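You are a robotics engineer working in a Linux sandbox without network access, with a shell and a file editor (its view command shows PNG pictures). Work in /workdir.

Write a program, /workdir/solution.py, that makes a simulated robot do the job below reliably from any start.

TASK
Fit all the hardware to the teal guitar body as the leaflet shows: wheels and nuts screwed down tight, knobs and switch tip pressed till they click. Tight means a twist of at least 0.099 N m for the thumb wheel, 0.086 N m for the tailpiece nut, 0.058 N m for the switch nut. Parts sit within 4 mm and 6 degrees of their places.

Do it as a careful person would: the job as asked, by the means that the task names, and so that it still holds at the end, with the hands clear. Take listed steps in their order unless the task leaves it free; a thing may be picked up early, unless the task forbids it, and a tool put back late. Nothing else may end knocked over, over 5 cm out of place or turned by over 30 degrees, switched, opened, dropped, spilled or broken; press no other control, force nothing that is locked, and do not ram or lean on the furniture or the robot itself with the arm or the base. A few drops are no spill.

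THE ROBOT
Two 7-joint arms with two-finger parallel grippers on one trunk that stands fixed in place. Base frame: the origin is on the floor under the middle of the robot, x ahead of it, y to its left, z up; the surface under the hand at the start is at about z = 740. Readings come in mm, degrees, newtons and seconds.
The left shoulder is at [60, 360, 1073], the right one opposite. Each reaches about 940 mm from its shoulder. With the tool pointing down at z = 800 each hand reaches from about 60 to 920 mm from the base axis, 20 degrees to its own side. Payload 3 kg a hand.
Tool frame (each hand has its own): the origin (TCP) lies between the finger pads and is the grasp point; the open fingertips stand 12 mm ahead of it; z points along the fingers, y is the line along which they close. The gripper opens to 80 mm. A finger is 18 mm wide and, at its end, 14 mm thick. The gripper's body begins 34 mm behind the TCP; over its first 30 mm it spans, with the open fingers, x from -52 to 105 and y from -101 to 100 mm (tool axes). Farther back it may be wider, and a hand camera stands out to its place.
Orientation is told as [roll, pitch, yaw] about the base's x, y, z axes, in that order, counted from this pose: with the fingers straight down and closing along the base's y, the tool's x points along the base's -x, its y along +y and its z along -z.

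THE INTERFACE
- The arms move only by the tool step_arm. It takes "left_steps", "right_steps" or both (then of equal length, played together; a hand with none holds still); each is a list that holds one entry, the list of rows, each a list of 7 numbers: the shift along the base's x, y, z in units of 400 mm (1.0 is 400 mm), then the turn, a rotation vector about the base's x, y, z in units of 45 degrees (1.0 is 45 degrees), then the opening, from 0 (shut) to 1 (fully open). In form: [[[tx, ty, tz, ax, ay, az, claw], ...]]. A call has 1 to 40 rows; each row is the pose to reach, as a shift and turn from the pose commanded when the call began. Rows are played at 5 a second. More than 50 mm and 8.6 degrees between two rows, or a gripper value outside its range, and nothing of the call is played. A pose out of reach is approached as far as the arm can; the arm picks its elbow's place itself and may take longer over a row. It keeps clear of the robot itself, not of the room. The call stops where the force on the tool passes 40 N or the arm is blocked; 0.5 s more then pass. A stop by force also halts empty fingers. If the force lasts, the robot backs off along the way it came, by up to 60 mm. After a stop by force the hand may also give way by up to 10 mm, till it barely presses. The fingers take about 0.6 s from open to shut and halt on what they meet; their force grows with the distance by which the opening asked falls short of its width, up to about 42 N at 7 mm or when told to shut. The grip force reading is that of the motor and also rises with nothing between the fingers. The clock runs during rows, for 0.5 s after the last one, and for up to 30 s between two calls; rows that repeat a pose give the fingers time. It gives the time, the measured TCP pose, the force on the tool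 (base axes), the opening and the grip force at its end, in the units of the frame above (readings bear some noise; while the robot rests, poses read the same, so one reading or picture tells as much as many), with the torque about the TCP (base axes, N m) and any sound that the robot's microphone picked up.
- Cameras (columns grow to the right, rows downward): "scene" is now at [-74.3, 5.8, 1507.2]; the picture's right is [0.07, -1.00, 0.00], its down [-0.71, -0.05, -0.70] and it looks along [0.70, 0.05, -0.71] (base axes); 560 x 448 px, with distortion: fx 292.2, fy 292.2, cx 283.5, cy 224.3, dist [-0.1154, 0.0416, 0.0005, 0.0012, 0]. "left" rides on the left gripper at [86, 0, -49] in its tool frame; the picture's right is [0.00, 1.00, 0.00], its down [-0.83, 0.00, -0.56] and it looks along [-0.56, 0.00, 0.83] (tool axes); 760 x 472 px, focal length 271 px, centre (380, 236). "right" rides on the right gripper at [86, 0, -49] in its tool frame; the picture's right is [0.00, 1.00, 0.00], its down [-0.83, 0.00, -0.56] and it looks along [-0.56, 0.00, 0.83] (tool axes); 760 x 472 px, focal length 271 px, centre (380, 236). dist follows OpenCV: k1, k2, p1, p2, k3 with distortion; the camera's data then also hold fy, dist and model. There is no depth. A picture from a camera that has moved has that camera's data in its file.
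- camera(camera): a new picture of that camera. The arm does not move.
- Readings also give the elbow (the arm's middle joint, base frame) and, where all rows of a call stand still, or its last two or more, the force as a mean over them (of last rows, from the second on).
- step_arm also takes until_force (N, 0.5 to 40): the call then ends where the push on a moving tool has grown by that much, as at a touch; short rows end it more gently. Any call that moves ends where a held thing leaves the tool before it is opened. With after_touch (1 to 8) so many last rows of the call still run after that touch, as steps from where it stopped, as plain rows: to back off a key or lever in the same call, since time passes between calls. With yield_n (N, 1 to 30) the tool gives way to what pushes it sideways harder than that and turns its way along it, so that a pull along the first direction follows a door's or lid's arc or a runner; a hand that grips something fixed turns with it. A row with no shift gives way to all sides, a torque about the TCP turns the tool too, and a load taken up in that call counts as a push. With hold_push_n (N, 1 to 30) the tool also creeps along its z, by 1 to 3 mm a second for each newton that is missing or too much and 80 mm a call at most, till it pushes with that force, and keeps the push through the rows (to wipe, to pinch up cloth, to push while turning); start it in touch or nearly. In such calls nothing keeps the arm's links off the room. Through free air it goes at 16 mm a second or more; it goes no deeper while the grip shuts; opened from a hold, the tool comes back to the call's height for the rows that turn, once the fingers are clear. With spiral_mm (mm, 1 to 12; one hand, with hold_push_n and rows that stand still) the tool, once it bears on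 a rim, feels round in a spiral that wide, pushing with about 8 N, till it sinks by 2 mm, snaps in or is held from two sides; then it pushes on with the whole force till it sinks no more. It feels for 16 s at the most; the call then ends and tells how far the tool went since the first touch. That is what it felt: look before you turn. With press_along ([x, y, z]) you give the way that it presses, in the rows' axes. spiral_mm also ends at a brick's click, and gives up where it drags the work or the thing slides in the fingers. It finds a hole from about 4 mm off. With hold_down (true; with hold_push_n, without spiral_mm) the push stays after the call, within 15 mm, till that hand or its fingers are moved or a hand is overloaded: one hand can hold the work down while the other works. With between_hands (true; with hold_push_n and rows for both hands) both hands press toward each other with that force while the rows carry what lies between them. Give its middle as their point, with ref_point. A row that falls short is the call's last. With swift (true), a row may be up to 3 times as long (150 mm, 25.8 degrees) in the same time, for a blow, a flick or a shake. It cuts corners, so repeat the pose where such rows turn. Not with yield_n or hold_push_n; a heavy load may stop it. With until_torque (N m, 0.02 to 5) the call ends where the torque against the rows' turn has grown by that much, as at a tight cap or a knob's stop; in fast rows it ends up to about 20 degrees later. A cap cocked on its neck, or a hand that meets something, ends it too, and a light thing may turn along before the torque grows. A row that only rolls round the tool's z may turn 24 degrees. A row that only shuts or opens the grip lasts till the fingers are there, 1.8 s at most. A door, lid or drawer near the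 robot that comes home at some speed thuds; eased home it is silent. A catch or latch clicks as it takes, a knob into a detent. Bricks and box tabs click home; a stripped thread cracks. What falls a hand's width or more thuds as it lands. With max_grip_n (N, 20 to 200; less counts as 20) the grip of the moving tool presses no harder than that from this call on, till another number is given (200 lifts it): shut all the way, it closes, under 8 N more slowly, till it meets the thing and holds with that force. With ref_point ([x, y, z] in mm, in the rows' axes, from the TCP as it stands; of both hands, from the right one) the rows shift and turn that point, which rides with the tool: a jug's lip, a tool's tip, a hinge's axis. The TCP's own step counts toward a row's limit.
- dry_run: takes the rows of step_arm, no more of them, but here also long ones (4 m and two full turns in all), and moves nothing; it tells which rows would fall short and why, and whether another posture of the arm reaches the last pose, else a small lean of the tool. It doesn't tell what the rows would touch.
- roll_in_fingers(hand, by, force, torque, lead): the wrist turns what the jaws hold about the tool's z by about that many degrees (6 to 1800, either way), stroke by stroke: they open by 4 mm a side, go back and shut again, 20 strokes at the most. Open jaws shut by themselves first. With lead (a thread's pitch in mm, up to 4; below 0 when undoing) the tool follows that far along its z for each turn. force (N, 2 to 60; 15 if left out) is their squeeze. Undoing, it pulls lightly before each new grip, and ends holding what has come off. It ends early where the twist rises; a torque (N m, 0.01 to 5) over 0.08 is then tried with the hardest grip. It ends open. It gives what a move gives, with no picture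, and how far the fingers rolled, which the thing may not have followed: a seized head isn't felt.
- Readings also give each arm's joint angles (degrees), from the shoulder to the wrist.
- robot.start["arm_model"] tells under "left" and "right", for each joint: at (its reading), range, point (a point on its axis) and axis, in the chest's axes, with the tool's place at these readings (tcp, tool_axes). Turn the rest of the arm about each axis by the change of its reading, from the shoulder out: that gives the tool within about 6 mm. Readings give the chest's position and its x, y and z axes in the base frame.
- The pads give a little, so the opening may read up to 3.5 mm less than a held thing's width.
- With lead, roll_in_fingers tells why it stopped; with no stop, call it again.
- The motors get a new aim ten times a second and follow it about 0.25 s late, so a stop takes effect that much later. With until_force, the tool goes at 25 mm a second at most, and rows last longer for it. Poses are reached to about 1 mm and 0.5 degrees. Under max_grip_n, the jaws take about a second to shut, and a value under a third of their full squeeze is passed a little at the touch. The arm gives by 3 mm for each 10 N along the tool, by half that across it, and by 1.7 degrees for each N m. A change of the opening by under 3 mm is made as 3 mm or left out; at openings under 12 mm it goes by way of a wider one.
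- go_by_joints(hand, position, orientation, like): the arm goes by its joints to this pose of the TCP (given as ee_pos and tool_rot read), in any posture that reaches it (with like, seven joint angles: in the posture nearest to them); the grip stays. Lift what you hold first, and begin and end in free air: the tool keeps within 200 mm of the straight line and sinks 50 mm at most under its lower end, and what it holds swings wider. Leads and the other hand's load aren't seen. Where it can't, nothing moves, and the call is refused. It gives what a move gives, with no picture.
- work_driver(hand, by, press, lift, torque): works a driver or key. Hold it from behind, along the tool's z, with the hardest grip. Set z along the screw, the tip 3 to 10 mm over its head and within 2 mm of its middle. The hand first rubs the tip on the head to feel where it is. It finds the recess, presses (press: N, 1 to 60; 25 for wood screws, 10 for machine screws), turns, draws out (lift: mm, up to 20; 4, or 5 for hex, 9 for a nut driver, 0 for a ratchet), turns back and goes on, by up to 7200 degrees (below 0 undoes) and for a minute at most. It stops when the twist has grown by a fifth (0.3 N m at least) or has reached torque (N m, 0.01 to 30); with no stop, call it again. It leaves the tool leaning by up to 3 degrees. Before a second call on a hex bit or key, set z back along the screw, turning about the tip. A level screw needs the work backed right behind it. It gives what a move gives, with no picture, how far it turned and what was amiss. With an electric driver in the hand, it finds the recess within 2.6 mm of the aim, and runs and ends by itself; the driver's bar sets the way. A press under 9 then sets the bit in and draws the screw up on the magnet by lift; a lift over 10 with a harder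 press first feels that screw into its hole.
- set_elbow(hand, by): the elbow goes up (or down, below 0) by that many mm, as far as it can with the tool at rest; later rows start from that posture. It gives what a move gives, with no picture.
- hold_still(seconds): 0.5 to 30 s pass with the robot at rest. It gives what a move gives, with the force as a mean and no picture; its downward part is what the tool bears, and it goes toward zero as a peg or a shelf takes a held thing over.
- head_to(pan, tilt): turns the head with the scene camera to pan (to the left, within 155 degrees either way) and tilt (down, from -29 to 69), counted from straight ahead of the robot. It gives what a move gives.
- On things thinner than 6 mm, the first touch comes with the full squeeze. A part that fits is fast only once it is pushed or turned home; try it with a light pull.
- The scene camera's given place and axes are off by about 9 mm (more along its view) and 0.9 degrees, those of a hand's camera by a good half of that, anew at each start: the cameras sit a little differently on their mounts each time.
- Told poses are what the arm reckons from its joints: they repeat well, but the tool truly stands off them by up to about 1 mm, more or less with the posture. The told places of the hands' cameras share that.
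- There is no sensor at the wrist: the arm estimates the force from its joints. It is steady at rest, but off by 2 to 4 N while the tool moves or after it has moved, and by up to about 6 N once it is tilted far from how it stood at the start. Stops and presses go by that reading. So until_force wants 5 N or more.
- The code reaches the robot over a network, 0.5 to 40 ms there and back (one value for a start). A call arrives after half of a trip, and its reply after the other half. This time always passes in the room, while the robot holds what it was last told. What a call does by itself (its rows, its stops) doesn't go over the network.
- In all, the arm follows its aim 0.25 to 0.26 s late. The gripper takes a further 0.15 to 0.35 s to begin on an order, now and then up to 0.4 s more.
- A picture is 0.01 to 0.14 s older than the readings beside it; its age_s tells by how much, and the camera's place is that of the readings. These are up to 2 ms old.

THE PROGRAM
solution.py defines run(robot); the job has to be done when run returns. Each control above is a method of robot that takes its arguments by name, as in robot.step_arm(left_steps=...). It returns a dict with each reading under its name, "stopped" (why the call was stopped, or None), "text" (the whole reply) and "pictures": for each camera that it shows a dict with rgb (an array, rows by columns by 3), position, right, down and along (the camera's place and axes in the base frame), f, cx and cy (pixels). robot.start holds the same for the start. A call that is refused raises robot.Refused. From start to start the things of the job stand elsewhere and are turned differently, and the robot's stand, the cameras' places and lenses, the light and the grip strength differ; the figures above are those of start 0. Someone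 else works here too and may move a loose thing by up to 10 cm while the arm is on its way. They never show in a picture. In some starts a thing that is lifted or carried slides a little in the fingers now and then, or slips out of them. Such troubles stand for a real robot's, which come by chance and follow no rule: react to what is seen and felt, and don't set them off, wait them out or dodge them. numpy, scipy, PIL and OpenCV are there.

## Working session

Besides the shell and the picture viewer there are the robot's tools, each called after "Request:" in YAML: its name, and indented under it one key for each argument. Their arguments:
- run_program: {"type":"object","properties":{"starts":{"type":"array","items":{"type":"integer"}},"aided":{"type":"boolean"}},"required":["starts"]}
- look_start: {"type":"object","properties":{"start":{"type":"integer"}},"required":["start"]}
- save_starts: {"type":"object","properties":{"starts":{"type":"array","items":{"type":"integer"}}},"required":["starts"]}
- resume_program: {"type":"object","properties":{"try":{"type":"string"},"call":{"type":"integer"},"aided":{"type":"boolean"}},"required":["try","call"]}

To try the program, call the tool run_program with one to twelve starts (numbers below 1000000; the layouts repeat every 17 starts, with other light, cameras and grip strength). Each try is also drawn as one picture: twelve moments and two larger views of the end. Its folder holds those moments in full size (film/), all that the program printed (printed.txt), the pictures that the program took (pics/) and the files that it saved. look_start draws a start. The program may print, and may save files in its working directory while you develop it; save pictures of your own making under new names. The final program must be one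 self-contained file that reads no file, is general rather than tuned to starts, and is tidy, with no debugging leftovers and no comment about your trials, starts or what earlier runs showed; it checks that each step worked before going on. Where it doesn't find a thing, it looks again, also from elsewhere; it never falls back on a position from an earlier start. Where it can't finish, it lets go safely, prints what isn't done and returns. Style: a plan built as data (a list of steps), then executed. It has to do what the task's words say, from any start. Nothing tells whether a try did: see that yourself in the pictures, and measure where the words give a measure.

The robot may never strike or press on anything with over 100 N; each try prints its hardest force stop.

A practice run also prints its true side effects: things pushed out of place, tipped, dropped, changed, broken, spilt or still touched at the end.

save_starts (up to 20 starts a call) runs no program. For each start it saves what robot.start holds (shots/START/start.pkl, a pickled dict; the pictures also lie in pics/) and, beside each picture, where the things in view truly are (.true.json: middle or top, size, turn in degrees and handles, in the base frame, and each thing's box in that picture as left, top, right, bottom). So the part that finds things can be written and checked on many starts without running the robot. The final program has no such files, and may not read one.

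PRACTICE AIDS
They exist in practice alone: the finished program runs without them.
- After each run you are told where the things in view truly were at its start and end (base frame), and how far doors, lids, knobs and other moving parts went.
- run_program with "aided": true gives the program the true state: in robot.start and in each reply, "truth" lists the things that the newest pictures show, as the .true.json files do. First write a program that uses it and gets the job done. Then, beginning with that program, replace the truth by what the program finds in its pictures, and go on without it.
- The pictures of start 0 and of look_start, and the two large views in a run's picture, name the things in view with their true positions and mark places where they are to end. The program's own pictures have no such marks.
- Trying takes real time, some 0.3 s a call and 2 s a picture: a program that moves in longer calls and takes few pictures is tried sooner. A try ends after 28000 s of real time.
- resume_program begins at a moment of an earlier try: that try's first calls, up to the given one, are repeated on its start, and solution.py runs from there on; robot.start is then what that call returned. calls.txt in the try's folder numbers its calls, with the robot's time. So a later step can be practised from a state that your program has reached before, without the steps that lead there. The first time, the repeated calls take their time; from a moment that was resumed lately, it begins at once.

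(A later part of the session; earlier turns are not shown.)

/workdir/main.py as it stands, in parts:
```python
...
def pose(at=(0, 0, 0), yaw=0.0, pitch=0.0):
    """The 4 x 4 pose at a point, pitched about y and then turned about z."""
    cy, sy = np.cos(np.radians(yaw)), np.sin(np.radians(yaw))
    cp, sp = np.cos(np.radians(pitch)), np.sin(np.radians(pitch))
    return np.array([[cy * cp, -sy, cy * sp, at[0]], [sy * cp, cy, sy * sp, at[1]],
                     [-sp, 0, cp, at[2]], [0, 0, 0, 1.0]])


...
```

Request:
run_program:
  starts: [0,1,2,5,8,10,11,12,13,14,15,16]
  aided: true

```text
start 0: the program ran to its end; ended at 1591 s after 1040 calls; force stops 1, the hardest at 40 N; side effects: none; picture: runs/019_start0/film.png
truly, at the start (base frame, mm): guitar body middle [620.0, 81.0, 775.0], turned 90.0 degrees; gold pickup middle [765.0, 524.0, 755.0], turned -18.0 degrees; pickup ring middle [745.0, 356.0, 744.0], turned 104.0 degrees; black pickup middle [929.0, 378.0, 755.0], turned 4.0 degrees; pickup ring middle [559.0, 343.0, 744.0], turned 142.0 degrees; guitar bridge middle [845.0, 345.0, 747.0], turned -7.0 degrees; tailpiece middle [636.0, 486.0, 746.0], turned 162.0 degrees; switch ring middle [638.0, -309.0, 759.0], turned -78.0 degrees; thumb wheel middle [545.0, -201.0, 744.0], turned 77.0 degrees; tailpiece nut middle [688.0, -189.0, 745.0], turned -15.0 degrees; thumb wheel middle [819.0, -275.0, 744.0], turned 132.0 degrees; tailpiece nut middle [704.0, -250.0, 745.0], turned 51.0 degrees; cream knob middle [615.0, -177.0, 748.0], turned 106.0 degrees; cream knob middle [490.0, -150.0, 748.0], turned -121.0 degrees; black knob middle [491.0, -362.0, 748.0], turned 21.0 degrees; black knob middle [781.0, -217.0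, 748.0], turned 64.0 degrees
truly, at the end (base frame, mm): guitar body middle [620.0, 80.0, 775.0], turned 90.0 degrees; gold pickup middle [619.0, 158.0, 781.0], turned -90.0 degrees; pickup ring middle [619.0, 75.0, 786.0], turned 90.0 degrees; black pickup middle [618.0, 76.0, 781.0], turned -90.0 degrees; pickup ring middle [620.0, 158.0, 786.0], turned 90.0 degrees; guitar bridge middle [619.0, 21.0, 800.0], turned -91.0 degrees; tailpiece middle [619.0, -31.0, 791.0], turned 89.0 degrees; switch ring middle [534.0, 201.0, 783.0], turned -120.0 degrees; thumb wheel middle [655.0, 20.0, 789.0], turned -175.0 degrees; tailpiece nut middle [659.0, -32.0, 802.0], turned 65.0 degrees; thumb wheel middle [581.0, 20.0, 789.0], turned -169.0 degrees; tailpiece nut middle [577.0, -32.0, 802.0], turned 91.0 degrees; cream knob middle [706.0, -36.0, 793.0], turned -149.0 degrees; cream knob middle [715.0, 42.0, 793.0], turned -1.0 degrees; black knob middle [718.0, -76.0, 793.0], turned 125.0 degrees; black knob middle [743.0, -2.0, 793.0], turned -177.0 degrees
[898] pickup ring: there is no room to set the pickup ring in; looking again
[951] pickup ring: there is no room to set the pickup ring in; looking again
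[1343] switch tip: the switch tip did not click; looking again
[1552] black knob: the guitar body is not where it was; looking again
[1591] All the hardware is fitted.

start 1: the program ran to its end; ended at 1486 s after 915 calls; force stops 1, the hardest at 40 N; side effects: none; picture: runs/019_start1/film.png
truly, at the start (base frame, mm): guitar body middle [653.0, 75.0, 775.0], turned -87.0 degrees; gold pickup middle [535.0, 333.0, 755.0], turned -172.0 degrees; pickup ring middle [634.0, 384.0, 744.0], turned 140.0 degrees; black pickup middle [684.0, 542.0, 755.0], turned -55.0 degrees; pickup ring middle [727.0, 438.0, 744.0], turned -4.0 degrees; guitar bridge middle [834.0, 491.0, 747.0], turned -142.0 degrees; tailpiece middle [926.0, 437.0, 746.0], turned -7.0 degrees; switch ring middle [595.0, -329.0, 759.0], turned -119.0 degrees; thumb wheel middle [655.0, -215.0, 744.0], turned -124.0 degrees; tailpiece nut middle [694.0, -296.0, 745.0], turned 150.0 degrees; thumb wheel middle [685.0, -168.0, 744.0], turned -98.0 degrees; tailpiece nut middle [508.0, -284.0, 745.0], turned 171.0 degrees; cream knob middle [751.0, -278.0, 748.0], turned -29.0 degrees; cream knob middle [901.0, -244.0, 748.0], turned -82.0 degrees; black knob middle [799.0, -271.0, 748.0], turned 4.0 degrees; black knob middle [567.0, -192.0, 748.0], turned 171.0 degrees
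truly, at the end (base frame, mm): guitar body middle [651.0, 73.0, 775.0], turned -87.0 degrees; gold pickup middle [655.0, -4.0, 781.0], turned -88.0 degrees; pickup ring middle [655.0, -4.0, 786.0], turned 92.0 degrees; black pickup middle [651.0, 78.0, 781.0], turned -87.0 degrees; pickup ring middle [652.0, 79.0, 786.0], turned -87.0 degrees; guitar bridge middle [648.0, 133.0, 800.0], turned -87.0 degrees; tailpiece middle [645.0, 185.0, 791.0], turned -89.0 degrees; switch ring middle [743.0, -43.0, 783.0], turned -11.0 degrees; thumb wheel middle [686.0, 135.0, 789.0], turned 74.0 degrees; tailpiece nut middle [687.0, 187.0, 802.0], turned -16.0 degrees; tailpiece nut middle [605.0, 183.0, 802.0], turned 104.0 degrees; cream knob middle [554.0, 106.0, 793.0], turned -42.0 degrees; cream knob middle [558.0, 185.0, 793.0], turned -110.0 degrees; black knob middle [523.0, 149.0, 793.0], turned -8.0 degrees; black knob middle [544.0, 224.0, 793.0], turned 117.0 degrees; switch nut middle [743.0, -43.0, 788.0], turned -107.0 degrees
[914] pickup ring: there is no room to set the pickup ring in; looking again
[1486] All the hardware is fitted.

start 2: the program ran to its end; ended at 1575 s after 994 calls; force stops 0; side effects: none; picture: runs/019_start2/film.png
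truly, at the start (base frame, mm): guitar body middle [459.0, -15.0, 775.0], turned -90.0 degrees; gold pickup middle [410.0, 268.0, 755.0], turned 178.0 degrees; pickup ring middle [497.0, 422.0, 744.0], turned -26.0 degrees; black pickup middle [352.0, 410.0, 755.0], turned 42.0 degrees; pickup ring middle [635.0, 397.0, 744.0], turned -161.0 degrees; guitar bridge middle [739.0, 208.0, 747.0], turned -18.0 degrees; tailpiece middle [589.0, 280.0, 746.0], turned 129.0 degrees; switch ring middle [383.0, -282.0, 759.0], turned -66.0 degrees; thumb wheel middle [279.0, -95.0, 744.0], turned -26.0 degrees; tailpiece nut middle [519.0, -340.0, 745.0], turned -180.0 degrees; thumb wheel middle [577.0, -327.0, 744.0], turned 6.0 degrees; tailpiece nut middle [389.0, -339.0, 745.0], turned -11.0 degrees; cream knob middle [447.0, -462.0, 748.0], turned 131.0 degrees; cream knob middle [450.0, -273.0, 748.0], turned -87.0 degrees; black knob middle [470.0, -337.0, 748.0], turned 56.0 degrees; black knob middle [456.0, -391.0, 748.0], turned -22.0 degrees
truly, at the end (base frame, mm): guitar body middle [459.0, -8.0, 775.0], turned -91.0 degrees; gold pickup middle [459.0, -86.0, 781.0], turned -91.0 degrees; pickup ring middle [461.0, -3.0, 786.0], turned -91.0 degrees; black pickup middle [460.0, -4.0, 781.0], turned 89.0 degrees; pickup ring middle [459.0, -85.0, 786.0], turned 89.0 degrees; guitar bridge middle [461.0, 51.0, 800.0], turned -91.0 degrees; tailpiece middle [463.0, 104.0, 791.0], turned 88.0 degrees; switch ring middle [545.0, -131.0, 783.0], turned 67.0 degrees; thumb wheel middle [425.0, 52.0, 789.0], turned -117.0 degrees; tailpiece nut middle [503.0, 103.0, 802.0], turned 27.0 degrees; thumb wheel middle [499.0, 51.0, 789.0], turned -126.0 degrees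; tailpiece nut middle [421.0, 104.0, 802.0], turned -115.0 degrees; cream knob middle [365.0, 31.0, 793.0], turned 130.0 degrees; cream knob middle [375.0, 109.0, 793.0], turned -133.0 degrees; black knob middle [363.0, 149.0, 793.0], turned 25.0 degrees; black knob middle [337.0, 75.0, 793.0], turned -23.0 degrees
[768] tailpiece nut: the guitar body is not where it was; looking again
[966] pickup ring: there is no room to set the pickup ring in; looking again
[1030] pickup ring: there is no room to set the pickup ring in; looking again
[1575] All the hardware is fitted.

start 5: the program ran to its end; ended at 1626 s after 1060 calls; force stops 5, the hardest at 40 N; side effects: none; picture: runs/019_start5/film.png
truly, at the start (base frame, mm): guitar body middle [462.0, -63.0, 775.0], turned -88.0 degrees; gold pickup middle [326.0, 305.0, 755.0], turned -27.0 degrees; pickup ring middle [580.0, 403.0, 744.0], turned -11.0 degrees; black pickup middle [415.0, 202.0, 755.0], turned -1.0 degrees; pickup ring middle [464.0, 321.0, 744.0], turned 92.0 degrees; guitar bridge middle [679.0, 197.0, 747.0], turned 144.0 degrees; tailpiece middle [602.0, 222.0, 746.0], turned 1.0 degrees; switch ring middle [359.0, -366.0, 759.0], turned -112.0 degrees; thumb wheel middle [279.0, -168.0, 744.0], turned -179.0 degrees; tailpiece nut middle [498.0, -309.0, 745.0], turned -37.0 degrees; thumb wheel middle [505.0, -401.0, 744.0], turned -144.0 degrees; tailpiece nut middle [456.0, -372.0, 745.0], turned 156.0 degrees; cream knob middle [295.0, -384.0, 748.0], turned -135.0 degrees; cream knob middle [711.0, -509.0, 748.0], turned 102.0 degrees; black knob middle [624.0, -503.0, 748.0], turned 160.0 degrees; black knob middle [397.0, -300.0, 748.0], turned -57.0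 degrees
truly, at the end (base frame, mm): guitar body middle [481.0, -28.0, 775.0], turned -68.0 degrees; gold pickup middle [510.0, -99.0, 781.0], turned -68.0 degrees; pickup ring middle [511.0, -99.0, 786.0], turned -68.0 degrees; black pickup middle [479.0, -23.0, 781.0], turned 112.0 degrees; pickup ring middle [480.0, -23.0, 786.0], turned 112.0 degrees; guitar bridge middle [460.0, 28.0, 800.0], turned 113.0 degrees; tailpiece middle [439.0, 77.0, 791.0], turned 112.0 degrees; switch ring middle [608.0, -107.0, 783.0], turned 52.0 degrees; tailpiece nut middle [477.0, 92.0, 802.0], turned -82.0 degrees; thumb wheel middle [493.0, 42.0, 789.0], turned 92.0 degrees; tailpiece nut middle [401.0, 61.0, 802.0], turned 102.0 degrees; cream knob middle [356.0, 46.0, 793.0], turned -157.0 degrees; cream knob middle [378.0, -29.0, 793.0], turned 124.0 degrees; black knob middle [335.0, 1.0, 793.0], turned -178.0 degrees; black knob middle [330.0, 79.0, 793.0], turned -95.0 degrees; switch nut middle [607.0, -106.0, 788.0], turned -24.0 degrees
[695] tailpiece nut: the tailpiece nut has left the fingers; looking again
[782] tailpiece nut: the right hand was stopped on its way; looking again
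[1610] black knob: the guitar body is not where it was; looking again
[1616] Stopping: the guitar body is not where it was.
[1626] Not done: black knob

start 8: the program ran to its end; ended at 1750 s after 1120 calls; force stops 1, the hardest at 40 N; side effects: none; picture: runs/019_start8/film.png
truly, at the start (base frame, mm): guitar body middle [439.0, -26.0, 775.0], turned -92.0 degrees; gold pickup middle [748.0, 284.0, 755.0], turned 106.0 degrees; pickup ring middle [710.0, 172.0, 744.0], turned -54.0 degrees; black pickup middle [319.0, 340.0, 755.0], turned -170.0 degrees; pickup ring middle [388.0, 230.0, 744.0], turned -81.0 degrees; guitar bridge middle [502.0, 226.0, 747.0], turned -86.0 degrees; tailpiece middle [593.0, 247.0, 746.0], turned -179.0 degrees; switch ring middle [382.0, -470.0, 759.0], turned -88.0 degrees; thumb wheel middle [344.0, -278.0, 744.0], turned -70.0 degrees; tailpiece nut middle [639.0, -408.0, 745.0], turned -68.0 degrees; thumb wheel middle [584.0, -473.0, 744.0], turned -122.0 degrees; tailpiece nut middle [368.0, -371.0, 745.0], turned -164.0 degrees; cream knob middle [447.0, -460.0, 748.0], turned -141.0 degrees; cream knob middle [649.0, -477.0, 748.0], turned 84.0 degrees; black knob middle [560.0, -290.0, 748.0], turned -83.0 degrees; black knob middle [507.0, -480.0, 748.0], turned -174.0 degrees
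truly, at the end (base frame, mm): guitar body middle [419.0, -22.0, 775.0], turned -84.0 degrees; gold pickup middle [428.0, -99.0, 781.0], turned 96.0 degrees; pickup ring middle [419.0, -17.0, 786.0], turned -84.0 degrees; black pickup middle [419.0, -18.0, 781.0], turned -84.0 degrees; pickup ring middle [427.0, -98.0, 786.0], turned -84.0 degrees; guitar bridge middle [414.0, 37.0, 800.0], turned -83.0 degrees; tailpiece middle [408.0, 90.0, 791.0], turned -84.0 degrees; switch ring middle [519.0, -132.0, 783.0], turned 87.0 degrees; thumb wheel middle [377.0, 33.0, 789.0], turned -122.0 degrees; tailpiece nut middle [449.0, 93.0, 802.0], turned -124.0 degrees; thumb wheel middle [450.0, 41.0, 789.0], turned 124.0 degrees; tailpiece nut middle [367.0, 85.0, 802.0], turned 155.0 degrees; cream knob middle [321.0, 5.0, 793.0], turned -136.0 degrees; cream knob middle [320.0, 84.0, 793.0], turned 75.0 degrees; black knob middle [304.0, 122.0, 793.0], turned -123.0 degrees; black knob middle [287.0, 46.0, 793.0], turned -169.0 degrees
[555] bridge: the bridge could not be picked up; looking again
[934] tailpiece nut: the fingers did not get hold of the tailpiece nut; looking again
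[1193] pickup ring: there is no room to set the pickup ring in; looking again
[1750] All the hardware is fitted.

start 10: the program ran to its end; ended at 1879 s after 1294 calls; force stops 2, the hardest at 40 N; side effects: none; picture: runs/019_start10/film.png
truly, at the start (base frame, mm): guitar body middle [559.0, -17.0, 775.0], turned -90.0 degrees; gold pickup middle [442.0, 300.0, 755.0], turned 116.0 degrees; pickup ring middle [681.0, 258.0, 744.0], turned -102.0 degrees; black pickup middle [569.0, 252.0, 755.0], turned 81.0 degrees; pickup ring middle [619.0, 444.0, 744.0], turned -10.0 degrees; guitar bridge middle [799.0, 171.0, 747.0], turned 119.0 degrees; tailpiece middle [778.0, 273.0, 746.0], turned 175.0 degrees; switch ring middle [541.0, -279.0, 759.0], turned -65.0 degrees; thumb wheel middle [430.0, -407.0, 744.0], turned 168.0 degrees; tailpiece nut middle [648.0, -286.0, 745.0], turned 156.0 degrees; thumb wheel middle [380.0, -32.0, 744.0], turned 85.0 degrees; tailpiece nut middle [814.0, -365.0, 745.0], turned -23.0 degrees; cream knob middle [534.0, -440.0, 748.0], turned -17.0 degrees; cream knob middle [620.0, -390.0, 748.0], turned -164.0 degrees; black knob middle [672.0, -451.0, 748.0], turned -101.0 degrees; black knob middle [413.0, -265.0, 748.0], turned 59.0 degrees
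truly, at the end (base frame, mm): guitar body middle [582.0, 20.0, 775.0], turned -69.0 degrees; gold pickup middle [612.0, -52.0, 781.0], turned 112.0 degrees; pickup ring middle [582.0, 25.0, 786.0], turned -72.0 degrees; black pickup middle [582.0, 25.0, 781.0], turned 110.0 degrees; pickup ring middle [612.0, -52.0, 786.0], turned -69.0 degrees; guitar bridge middle [562.0, 76.0, 800.0], turned 113.0 degrees; tailpiece middle [542.0, 125.0, 791.0], turned -70.0 degrees; switch ring middle [708.0, -60.0, 783.0], turned -72.0 degrees; thumb wheel middle [527.0, 62.0, 789.0], turned 151.0 degrees; tailpiece nut middle [504.0, 109.0, 802.0], turned 120.0 degrees; thumb wheel middle [596.0, 90.0, 789.0], turned -87.0 degrees; tailpiece nut middle [580.0, 139.0, 802.0], turned -138.0 degrees; cream knob middle [480.0, 20.0, 793.0], turned 4.0 degrees; cream knob middle [459.0, 96.0, 793.0], turned 173.0 degrees; black knob middle [412.0, 215.0, 748.0], turned 164.0 degrees; black knob middle [437.0, 51.0, 793.0], turned 51.0 degrees
[776] tailpiece nut: the right hand was stopped on its way; looking again
[939] gold pickup: the gold pickup has left the fingers; looking again
[1620] black knob: the black knob has left the fingers; looking again
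[1722] black knob: the black knob does not go in; looking again
[1870] black knob: the black knob could not be picked up; looking again
[1876] Stopping: the guitar body is not where it was.
[1880] Not done: black knob

start 11: the program ran to its end; ended at 2196 s after 1506 calls; force stops 1, the hardest at 40 N; side effects: none; picture: runs/019_start11/film.png
truly, at the start (base frame, mm): guitar body middle [665.0, 82.0, 775.0], turned -90.0 degrees; gold pickup middle [604.0, 338.0, 755.0], turned -75.0 degrees; pickup ring middle [734.0, 351.0, 744.0], turned 80.0 degrees; black pickup middle [609.0, 508.0, 755.0], turned 159.0 degrees; pickup ring middle [523.0, 456.0, 744.0], turned 164.0 degrees; guitar bridge middle [679.0, 420.0, 747.0], turned 87.0 degrees; tailpiece middle [818.0, 442.0, 746.0], turned -124.0 degrees; switch ring middle [611.0, -304.0, 759.0], turned -104.0 degrees; thumb wheel middle [637.0, -364.0, 744.0], turned 18.0 degrees; tailpiece nut middle [594.0, -238.0, 745.0], turned -152.0 degrees; thumb wheel middle [675.0, -232.0, 744.0], turned 18.0 degrees; tailpiece nut middle [647.0, -148.0, 745.0], turned -125.0 degrees; cream knob middle [728.0, -154.0, 748.0], turned 60.0 degrees; cream knob middle [541.0, -259.0, 748.0], turned 38.0 degrees; black knob middle [569.0, -150.0, 748.0], turned -179.0 degrees; black knob middle [491.0, -301.0, 748.0], turned 111.0 degrees
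truly, at the end (base frame, mm): guitar body middle [674.0, 59.0, 775.0], turned -94.0 degrees; gold pickup middle [670.0, -18.0, 781.0], turned -94.0 degrees; pickup ring middle [670.0, -17.0, 786.0], turned 86.0 degrees; black pickup middle [675.0, 64.0, 781.0], turned 85.0 degrees; pickup ring middle [675.0, 64.0, 786.0], turned 86.0 degrees; guitar bridge middle [680.0, 120.0, 800.0], turned 86.0 degrees; tailpiece middle [683.0, 171.0, 791.0], turned -94.0 degrees; switch ring middle [752.0, -66.0, 783.0], turned 14.0 degrees; thumb wheel middle [642.0, 122.0, 789.0], turned -14.0 degrees; tailpiece nut middle [642.0, 174.0, 802.0], turned 104.0 degrees; thumb wheel middle [716.0, 116.0, 789.0], turned -152.0 degrees; tailpiece nut middle [724.0, 168.0, 802.0], turned 129.0 degrees; cream knob middle [582.0, 104.0, 793.0], turned -19.0 degrees; cream knob middle [595.0, 181.0, 793.0], turned -8.0 degrees; black knob middle [586.0, 222.0, 793.0], turned 117.0 degrees; black knob middle [556.0, 150.0, 793.0], turned 78.0 degrees
[573] bridge: the bridge could not be picked up; looking again
[700] bridge: the bridge could not be picked up; looking again
[957] tailpiece nut: the fingers did not get hold of the tailpiece nut; looking again
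[1040] tailpiece nut: the fingers did not get hold of the tailpiece nut; looking again
[1638] black pickup: the fingers met something beside the black pickup; looking again
[2196] All the hardware is fitted.

start 12: the program ran to its end; ended at 1414 s after 1059 calls; force stops 0; side effects: none; picture: runs/019_start12/film.png
truly, at the start (base frame, mm): guitar body middle [574.0, -3.0, 775.0], turned -93.0 degrees; gold pickup middle [474.0, 449.0, 755.0], turned -87.0 degrees; pickup ring middle [717.0, 394.0, 744.0], turned -29.0 degrees; black pickup middle [451.0, 375.0, 755.0], turned -85.0 degrees; pickup ring middle [574.0, 305.0, 744.0], turned -16.0 degrees; guitar bridge middle [828.0, 236.0, 747.0], turned -37.0 degrees; tailpiece middle [841.0, 322.0, 746.0], turned 91.0 degrees; switch ring middle [579.0, -373.0, 759.0], turned -78.0 degrees; thumb wheel middle [382.0, -25.0, 744.0], turned -138.0 degrees; tailpiece nut middle [634.0, -364.0, 745.0], turned 91.0 degrees; thumb wheel middle [400.0, -266.0, 744.0], turned 121.0 degrees; tailpiece nut middle [556.0, -284.0, 745.0], turned 114.0 degrees; cream knob middle [473.0, -384.0, 748.0], turned 35.0 degrees; cream knob middle [747.0, -411.0, 748.0], turned 12.0 degrees; black knob middle [520.0, -424.0, 748.0], turned 3.0 degrees; black knob middle [450.0, -244.0, 748.0], turned -156.0 degrees
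truly, at the end (base frame, mm): guitar body middle [573.0, -1.0, 775.0], turned -93.0 degrees; gold pickup middle [474.0, 449.0, 755.0], turned -87.0 degrees; pickup ring middle [717.0, 394.0, 744.0], turned -29.0 degrees; black pickup middle [451.0, 375.0, 755.0], turned -85.0 degrees; pickup ring middle [574.0, 305.0, 744.0], turned -16.0 degrees; guitar bridge middle [577.0, 58.0, 800.0], turned -93.0 degrees; tailpiece middle [580.0, 111.0, 791.0], turned 86.0 degrees; switch ring middle [579.0, -373.0, 759.0], turned -78.0 degrees; thumb wheel middle [540.0, 61.0, 789.0], turned 126.0 degrees; tailpiece nut middle [539.0, 113.0, 802.0], turned 26.0 degrees; thumb wheel middle [614.0, 57.0, 789.0], turned -47.0 degrees; tailpiece nut middle [621.0, 109.0, 802.0], turned -51.0 degrees; cream knob middle [473.0, -384.0, 748.0], turned 35.0 degrees; cream knob middle [747.0, -411.0, 748.0], turned 12.0 degrees; black knob middle [520.0, -424.0, 748.0], turned 3.0 degrees; black knob middle [450.0, -244.0, 748.0], turned -156.0 degrees
[861] black pickup: the black pickup could not be picked up; looking again
[962] black pickup: the black pickup could not be picked up; looking again
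[1063] black pickup: the black pickup could not be picked up; looking again
[1163] black pickup: the black pickup could not be picked up; looking again
[1272] black pickup: the black pickup could not be picked up; looking again
[1381] black pickup: the black pickup could not be picked up; looking again
[1407] Stopping: the black pickup could not be fitted.
[1414] Not done: black pickup, gold pickup, pickup ring, pickup ring, switch ring, switch nut, switch tip, cream knob, cream knob, black knob, black knob

start 13: the program ran to its end; ended at 2290 s after 1503 calls; force stops 0; side effects: none; picture: runs/019_start13/film.png
truly, at the start (base frame, mm): guitar body middle [449.0, -69.0, 775.0], turned -88.0 degrees; gold pickup middle [383.0, 362.0, 755.0], turned -105.0 degrees; pickup ring middle [425.0, 195.0, 744.0], turned 152.0 degrees; black pickup middle [384.0, 286.0, 755.0], turned -92.0 degrees; pickup ring middle [316.0, 197.0, 744.0], turned 168.0 degrees; guitar bridge middle [631.0, 331.0, 747.0], turned -160.0 degrees; tailpiece middle [521.0, 296.0, 746.0], turned 152.0 degrees; switch ring middle [352.0, -345.0, 759.0], turned -68.0 degrees; thumb wheel middle [534.0, -296.0, 744.0], turned -68.0 degrees; tailpiece nut middle [332.0, -433.0, 745.0], turned -110.0 degrees; thumb wheel middle [362.0, -493.0, 744.0], turned 71.0 degrees; tailpiece nut middle [527.0, -359.0, 745.0], turned 160.0 degrees; cream knob middle [552.0, -425.0, 748.0], turned -93.0 degrees; cream knob middle [293.0, -368.0, 748.0], turned 103.0 degrees; black knob middle [452.0, -340.0, 748.0], turned 9.0 degrees; black knob middle [710.0, -459.0, 748.0], turned -45.0 degrees
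truly, at the end (base frame, mm): guitar body middle [449.0, -69.0, 775.0], turned -88.0 degrees; gold pickup middle [383.0, 362.0, 755.0], turned -105.0 degrees; pickup ring middle [425.0, 195.0, 744.0], turned 152.0 degrees; black pickup middle [384.0, 286.0, 755.0], turned -92.0 degrees; pickup ring middle [316.0, 197.0, 744.0], turned 168.0 degrees; guitar bridge middle [631.0, 331.0, 747.0], turned -160.0 degrees; tailpiece middle [447.0, 42.0, 791.0], turned 92.0 degrees; switch ring middle [352.0, -345.0, 759.0], turned -68.0 degrees; thumb wheel middle [485.0, -9.0, 789.0], turned 133.0 degrees; tailpiece nut middle [332.0, -433.0, 745.0], turned -110.0 degrees; thumb wheel middle [411.0, -11.0, 789.0], turned -17.0 degrees; tailpiece nut middle [527.0, -359.0, 745.0], turned 160.0 degrees; cream knob middle [552.0, -425.0, 748.0], turned -93.0 degrees; cream knob middle [293.0, -368.0, 748.0], turned 103.0 degrees; black knob middle [452.0, -340.0, 748.0], turned 9.0 degrees; black knob middle [710.0, -459.0, 748.0], turned -45.0 degrees
[328] thumb wheel: the thumb wheel has left the fingers; looking again
[781] thumb wheel: the thumb wheel does not come tight; looking again
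[1182] thumb wheel: the thumb wheel does not come tight; looking again
[1583] thumb wheel: the thumb wheel does not come tight; looking again
[1875] thumb wheel: the thumb wheel does not come tight; looking again
[2276] thumb wheel: the thumb wheel does not come tight; looking again
[2286] Stopping: the thumb wheel could not be fitted.
[2290] Not done: thumb wheel, bridge, tailpiece nut, tailpiece nut, black pickup, gold pickup, pickup ring, pickup ring, switch ring, switch nut, switch tip, cream knob, cream knob, black knob, black knob

start 14: the program ran to its end; ended at 1330 s after 831 calls; force stops 0; side effects: none; picture: runs/019_start14/film.png
truly, at the start (base frame, mm): guitar body middle [515.0, -68.0, 775.0], turned -90.0 degrees; gold pickup middle [425.0, 224.0, 755.0], turned 115.0 degrees; pickup ring middle [502.0, 417.0, 744.0], turned -169.0 degrees; black pickup middle [589.0, 218.0, 755.0], turned -168.0 degrees; pickup ring middle [602.0, 397.0, 744.0], turned -110.0 degrees; guitar bridge middle [695.0, 171.0, 747.0], turned 90.0 degrees; tailpiece middle [722.0, 250.0, 746.0], turned -174.0 degrees; switch ring middle [481.0, -431.0, 759.0], turned -95.0 degrees; thumb wheel middle [583.0, -357.0, 744.0], turned -25.0 degrees; tailpiece nut middle [342.0, -454.0, 745.0], turned -133.0 degrees; thumb wheel middle [449.0, -335.0, 744.0], turned 145.0 degrees; tailpiece nut middle [319.0, -117.0, 745.0], turned 77.0 degrees; cream knob middle [524.0, -368.0, 748.0], turned -162.0 degrees; cream knob middle [392.0, -457.0, 748.0], turned 146.0 degrees; black knob middle [349.0, -504.0, 748.0], turned 100.0 degrees; black knob middle [334.0, -231.0, 748.0], turned 22.0 degrees
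truly, at the end (base frame, mm): guitar body middle [514.0, -68.0, 775.0], turned -90.0 degrees; gold pickup middle [514.0, -145.0, 781.0], turned 90.0 degrees; pickup ring middle [515.0, -145.0, 786.0], turned -91.0 degrees; black pickup middle [515.0, -63.0, 781.0], turned -90.0 degrees; pickup ring middle [515.0, -63.0, 786.0], turned -91.0 degrees; guitar bridge middle [516.0, -8.0, 800.0], turned -90.0 degrees; tailpiece middle [515.0, 44.0, 791.0], turned -90.0 degrees; switch ring middle [600.0, -189.0, 783.0], turned 34.0 degrees; thumb wheel middle [552.0, -8.0, 789.0], turned -173.0 degrees; tailpiece nut middle [474.0, 44.0, 802.0], turned -158.0 degrees; thumb wheel middle [478.0, -8.0, 789.0], turned 99.0 degrees; tailpiece nut middle [556.0, 44.0, 802.0], turned -13.0 degrees; cream knob middle [419.0, -30.0, 793.0], turned -178.0 degrees; cream knob middle [427.0, 48.0, 793.0], turned 132.0 degrees; black knob middle [390.0, 14.0, 793.0], turned 117.0 degrees; black knob middle [415.0, 88.0, 793.0], turned -54.0 degrees
[1330] All the hardware is fitted.

start 15: the program ran to its end; ended at 1825 s after 1260 calls; force stops 0; side effects: none; picture: runs/019_start15/film.png
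truly, at the start (base frame, mm): guitar body middle [618.0, -65.0, 775.0], turned -91.0 degrees; gold pickup middle [509.0, 216.0, 755.0], turned -67.0 degrees; pickup ring middle [494.0, 390.0, 744.0], turned -165.0 degrees; black pickup middle [676.0, 199.0, 755.0], turned 2.0 degrees; pickup ring middle [693.0, 354.0, 744.0], turned 32.0 degrees; guitar bridge middle [821.0, 108.0, 747.0], turned 173.0 degrees; tailpiece middle [861.0, 315.0, 746.0], turned 133.0 degrees; switch ring middle [508.0, -451.0, 759.0], turned -82.0 degrees; thumb wheel middle [642.0, -479.0, 744.0], turned -84.0 degrees; tailpiece nut middle [662.0, -354.0, 745.0], turned -130.0 degrees; thumb wheel middle [564.0, -370.0, 744.0], turned -48.0 degrees; tailpiece nut middle [588.0, -531.0, 745.0], turned -107.0 degrees; cream knob middle [468.0, -525.0, 748.0], turned 93.0 degrees; cream knob middle [581.0, -429.0, 748.0], turned 113.0 degrees; black knob middle [599.0, -296.0, 748.0], turned 166.0 degrees; black knob middle [482.0, -349.0, 748.0], turned 92.0 degrees
truly, at the end (base frame, mm): guitar body middle [617.0, -66.0, 775.0], turned -91.0 degrees; gold pickup middle [617.0, -143.0, 781.0], turned -91.0 degrees; pickup ring middle [618.0, -61.0, 786.0], turned 89.0 degrees; black pickup middle [617.0, -61.0, 781.0], turned 89.0 degrees; pickup ring middle [618.0, -142.0, 786.0], turned 89.0 degrees; guitar bridge middle [620.0, -6.0, 800.0], turned 89.0 degrees; tailpiece middle [621.0, 45.0, 791.0], turned -91.0 degrees; switch ring middle [702.0, -187.0, 783.0], turned 35.0 degrees; thumb wheel middle [582.0, -6.0, 789.0], turned -118.0 degrees; tailpiece nut middle [579.0, 46.0, 802.0], turned 167.0 degrees; thumb wheel middle [656.0, -7.0, 789.0], turned 162.0 degrees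; tailpiece nut middle [661.0, 45.0, 802.0], turned -91.0 degrees; cream knob middle [532.0, 51.0, 793.0], turned 62.0 degrees; cream knob middle [523.0, -27.0, 793.0], turned 113.0 degrees; black knob middle [494.0, 18.0, 793.0], turned 150.0 degrees; black knob middle [520.0, 91.0, 793.0], turned 47.0 degrees
[898] pickup ring: there is no room to set the pickup ring in; looking again
[940] pickup ring: the pickup ring is not seated; looking again
[1305] switch tip: the switch tip is not on its shaft; looking again
[1395] switch tip: no switch tip is in sight; looking again
[1825] All the hardware is fitted.

start 16: the program ran to its end; ended at 1652 s after 1055 calls; force stops 4, the hardest at 40 N; side effects: none; picture: runs/019_start16/film.png
truly, at the start (base frame, mm): guitar body middle [516.0, -89.0, 775.0], turned -90.0 degrees; gold pickup middle [484.0, 166.0, 755.0], turned -96.0 degrees; pickup ring middle [596.0, 213.0, 744.0], turned -29.0 degrees; black pickup middle [445.0, 356.0, 755.0], turned 54.0 degrees; pickup ring middle [589.0, 425.0, 744.0], turned 82.0 degrees; guitar bridge middle [770.0, 138.0, 747.0], turned 154.0 degrees; tailpiece middle [352.0, 256.0, 746.0], turned 139.0 degrees; switch ring middle [497.0, -472.0, 759.0], turned -73.0 degrees; thumb wheel middle [360.0, -373.0, 744.0], turned 103.0 degrees; tailpiece nut middle [617.0, -505.0, 745.0], turned -80.0 degrees; thumb wheel middle [614.0, -335.0, 744.0], turned 166.0 degrees; tailpiece nut middle [308.0, -297.0, 745.0], turned -119.0 degrees; cream knob middle [333.0, -138.0, 748.0], turned 143.0 degrees; cream knob middle [317.0, -228.0, 748.0], turned 169.0 degrees; black knob middle [562.0, -475.0, 748.0], turned -69.0 degrees; black knob middle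 [723.0, -418.0, 748.0], turned -56.0 degrees
truly, at the end (base frame, mm): guitar body middle [519.0, -86.0, 775.0], turned -76.0 degrees; gold pickup middle [537.0, -160.0, 781.0], turned -77.0 degrees; pickup ring middle [519.0, -81.0, 786.0], turned -76.0 degrees; black pickup middle [518.0, -81.0, 781.0], turned 104.0 degrees; pickup ring middle [537.0, -161.0, 786.0], turned 103.0 degrees; guitar bridge middle [507.0, -28.0, 800.0], turned 105.0 degrees; tailpiece middle [494.0, 24.0, 791.0], turned 104.0 degrees; switch ring middle [632.0, -184.0, 783.0], turned 75.0 degrees; thumb wheel middle [542.0, -19.0, 789.0], turned -33.0 degrees; tailpiece nut middle [534.0, 32.0, 802.0], turned -111.0 degrees; thumb wheel middle [470.0, -36.0, 789.0], turned 135.0 degrees; tailpiece nut middle [454.0, 13.0, 802.0], turned -166.0 degrees; cream knob middle [418.0, -72.0, 793.0], turned 98.0 degrees; cream knob middle [407.0, 6.0, 793.0], turned 105.0 degrees; black knob middle [386.0, 42.0, 793.0], turned -85.0 degrees; black knob middle [379.0, -36.0, 793.0], turned 15.0 degrees
[735] tailpiece nut: the right hand was stopped on its way; looking again
[843] tailpiece nut: the fingers did not get hold of the tailpiece nut; looking again
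[892] tailpiece nut: the fingers did not get hold of the tailpiece nut; looking again
[1652] All the hardware is fitted.
```

```bash
cd /workdir
cat > lg.sh <<'E'
#!/bin/bash
# lg.sh run t0 t1 [width]
awk -v a=$2 -v b=$3 '{t=substr($1,2)+0} t>=a&&t<=b' runs/$1/log.txt | grep -v "\] stock" | sed 's/ r[0-9]*\]/]/; s/; the commanded pose.*//; s/  */ /g' | cut -c1-${4:-170}
E
chmod +x lg.sh; ./lg.sh 019_start10 690 790; echo; ./lg.sh 019_start16 660 740
```

```text
[693 #398] > step_arm stopped in row 3 (right hand): the force on the tool changed by as much as was asked
[693 #398] lowered False 22.00 [-0.2 0.1 -0.2 -0.1 -0.1] 1.40
[698 #399] > step_arm the right tool went since the first touch: [0.0, 0.0, -0.2] / stopped in row 10 (right hand): it sank and bears again, or is held from two sides
[698 #399] spiral 21.80 [-0.2 0.1 -0.4 0. -0.1] 0.80
[703 #405] look 37 right [518.3 95.6 836.1 -53.9 0.1]
[703 #405] track [559.7 -11.6 782.2] -89.99 0.85
[703 #405] in place tailpiece nut 0.67 [ 0.3 -0. 22.2]
[720 #411] stroke 20 288.00 0.04
[730 #416] stroke 20 288.00 -0.02
[740 #421] stroke 20 288.00 0.01
[750 #426] stroke 20 288.00 -0.01
[760 #431] stroke 20 288.00 -0.06
[771 #436] stroke 20 288.00 0.07
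[773 #437] > step_arm stopped in row 10 (right hand): the force on the tool passed its limit at 40 N (the readings are from after the stop)
[776 #438] > step_arm stopped in row 9 (right hand): the force on the tool passed its limit at 40 N (the readings are from after the stop)
[776 #438] PRINT tailpiece nut: the right hand was stopped on its way; looking again
[783 #444] look 38 right [565.7 -11.4 909.3 -0.1 10. ]
[783 #444] body anew [581.3 25.1 782.3] -68.47 0.89
[790 #448] look 39 right [504.1 109.3 836.4 43.7 0.1]
[790 #448] track [581.3 25.2 782.1] -68.54 0.90
[790 #448] in place tailpiece nut 0.62 [ 0.2 0.1 16.5]

[665 #379] stroke 34 12 0.27
[669 #382] stroke 34 12 0.14
[673 #387] look 34 right [557.4 22.3 836.1 154.4 0.2]
[673 #387] track [516.9 -84.5 782.2] -89.60 0.90
[673 #387] in place tailpiece nut 0.66 [ 0.3 0.2 14.8]
[673 #387] DONE tailpiece nut
[673 #387] way tailpiece nut [ 349.8 -341.4 745.3] right Grip(turn=0, pitch=10, skew=0, along=0, room=7) None
[681 #392] look 35 right [ 358.1 -340.9 796.9 -0.1 10.2]
[681 #392] inspect tailpiece nut [ 350.3 -341.4 745.3] [ 0.5 0. -0. ] [('thumb wheel', 0.0), ('tailpiece nut', 0.79), ('switch nut', 0.0), ('cream knob', 0.0), ('black kn
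[685 #394] took tailpiece nut [-0.5 -0. -0.4 0.1 -0.3] 21.10
[690 #399] look 36 right [474.5 22.5 838.3 -44.6 9.5]
[690 #399] hold 0.65 [-1.5 0.1 0.7] [ 0. -1.2 -0. ] 21.10
[690 #399] track [516.8 -84.4 782.2] -89.65 0.85
[694 #402] lowered True 23.88 [-0.1 -0.2 1.7 0. -0.2] 3.40
[700 #403] > step_arm the right tool went since the first touch: [0.9, -1.0, -2.7] / stopped in row 10 (right hand): it sank and bears again, or is held from two sides
[700 #403] spiral 21.17 [ 1. -1.5 -1. -0.3 0.1] 2.80
[704 #409] look 37 right [474.8 22.6 836.2 -56.4 -0.2]
[704 #409] track [516.4 -84.8 782.1] -89.67 0.80
[704 #409] in place tailpiece nut 0.63 [ 0.3 0.2 22.3]
[720 #415] stroke 20 288.00 -0.01
[730 #420] stroke 20 288.00 0.10
[733 #421] > step_arm stopped in row 10 (right hand): the force on the tool passed its limit at 40 N (the readings are from after the stop)
[735 #422] > step_arm stopped in row 7 (right hand): the force on the tool passed its limit at 40 N (the readings are from after the stop)
[735 #422] PRINT tailpiece nut: the right hand was stopped on its way; looking again
```

```bash
cd /workdir && ./lg.sh 019_start8 860 950 140; echo; ./lg.sh 019_start11 900 1050 140; echo; ./lg.sh 019_start2 720 780 140; echo; ./lg.sh 019_start5 760 800 140
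```

```text
[867 #526] stroke 20 288.00 -0.04
[877 #531] stroke 20 288.00 -0.01
[887 #536] stroke 20 288.00 0.04
[897 #541] stroke 20 288.00 0.00
[907 #546] stroke 20 288.00 0.02
[918 #551] stroke 20 288.00 -0.02
[928 #556] stroke 20 288.00 0.07
[934 #559] PRINT tailpiece nut: the fingers did not get hold of the tailpiece nut; looking again
[943 #565] look 60 right [444.7 -21.9 909.7 0.2 9.8]
[943 #565] body anew [417.2 -21.9 782.2] -86.30 0.89
[948 #569] look 61 right [369.8 82.4 836.3 27.9 0.2]
[948 #569] track [416.7 -21.8 782.8] -86.37 0.86
[948 #569] in place tailpiece nut 0.71 [-0.5 0.6 14.1]

[906 #589] stroke 20 288.00 0.03
[916 #594] stroke 20 288.00 0.00
[926 #599] stroke 20 288.00 0.01
[936 #604] stroke 20 288.00 0.00
[948 #609] stroke 20 288.00 -0.01
[950 #610] > step_arm stopped in row 8 (left hand): the force on the tool passed its limit at 40 N (the readings are from after the stop)
[957 #612] PRINT tailpiece nut: the fingers did not get hold of the tailpiece nut; looking again
[961 #617] look 88 left [671. 86. 909.6 -0.4 9.8]
[961 #617] body anew [689.9 86.7 781.7] -95.41 0.88
[968 #621] look 89 left [ 741.1 188.9 836.2 -106.9 -0.1]
[968 #621] track [689.8 86.6 782.4] -95.47 0.87
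[968 #621] in place tailpiece nut 0.71 [-0.6 -0.3 15.2]
[971 #625] look 90 left [ 741.2 188.9 836.2 -106.9 -0.1]
[971 #625] track [689.9 86.6 782.3] -95.46 0.89
[971 #625] in place tailpiece nut 0.70 [-0.5 -0.3 15.2]
[984 #630] stroke 20 288.00 -0.02
[994 #635] stroke 20 288.00 0.06
[1004 #640] stroke 20 288.00 -0.03
[1015 #645] stroke 20 288.00 0.01
[1025 #650] stroke 20 288.00 0.08
[1034 #654] > step_arm stopped in row 5 (left hand): the held thing left the tool
[1035 #655] stroke 20 288.00 -0.08
[1040 #658] PRINT tailpiece nut: the fingers did not get hold of the tailpiece nut; looking again
[1044 #663] look 91 left [695.5 86.2 910.5 -0.2 10. ]
[1044 #663] body anew [676.8 63.1 782. ] -94.52 0.79

[728 #413] stroke 20 288.00 0.01
[738 #418] stroke 20 288.00 0.01
[749 #423] stroke 20 288.00 0.11
[758 #428] stroke 34 12 0.28
[764 #431] stroke 34 12 0.25
[768 #436] look 35 right [417.2 96.3 836. 168.9 0.5]
[768 #436] track [459.1 -9.6 782. ] -89.81 0.40
[768 #436] PRINT tailpiece nut: the guitar body is not where it was; looking again
[774 #440] look 36 right [464.7 -10.4 909.2 0. 9.7]
[774 #440] body anew [458.3 -6.7 782.3] -90.21 0.68
[780 #444] look 37 right [417.6 99.6 836.2 25.4 0.1]
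[780 #444] track [459. -6.3 782.1] -90.62 0.85
[780 #444] in place tailpiece nut 0.70 [-0.3 0.4 14.6]

[766 #451] stroke 20 288.00 -0.06
[777 #456] stroke 20 288.00 0.09
[780 #457] > step_arm stopped in row 9 (right hand): the force on the tool passed its limit at 40 N (the readings are from after the stop)
[782 #458] > step_arm stopped in row 11 (right hand): the force on the tool passed its limit at 40 N (the readings are from after the stop)
[782 #458] PRINT tailpiece nut: the right hand was stopped on its way; looking again
[789 #463] look 39 right [467.8 -58.3 909.5 -0.2 9.8]
[789 #463] body anew [479.9 -23.2 782.5] -67.85 0.90
[796 #467] look 40 right [401.6 60.2 835.6 48. 0. ]
[796 #467] track [480. -23.2 782.1] -67.86 0.90
[796 #467] in place tailpiece nut 0.68 [-0.1 0.3 20.7]
[800 #471] look 41 right [401.7 60.3 836.7 -36.1 0.1]
[800 #471] track [479.8 -23.5 782.2] -67.92 0.82
[800 #471] in place tailpiece nut 0.68 [ 0. -0.2 21.1]
```

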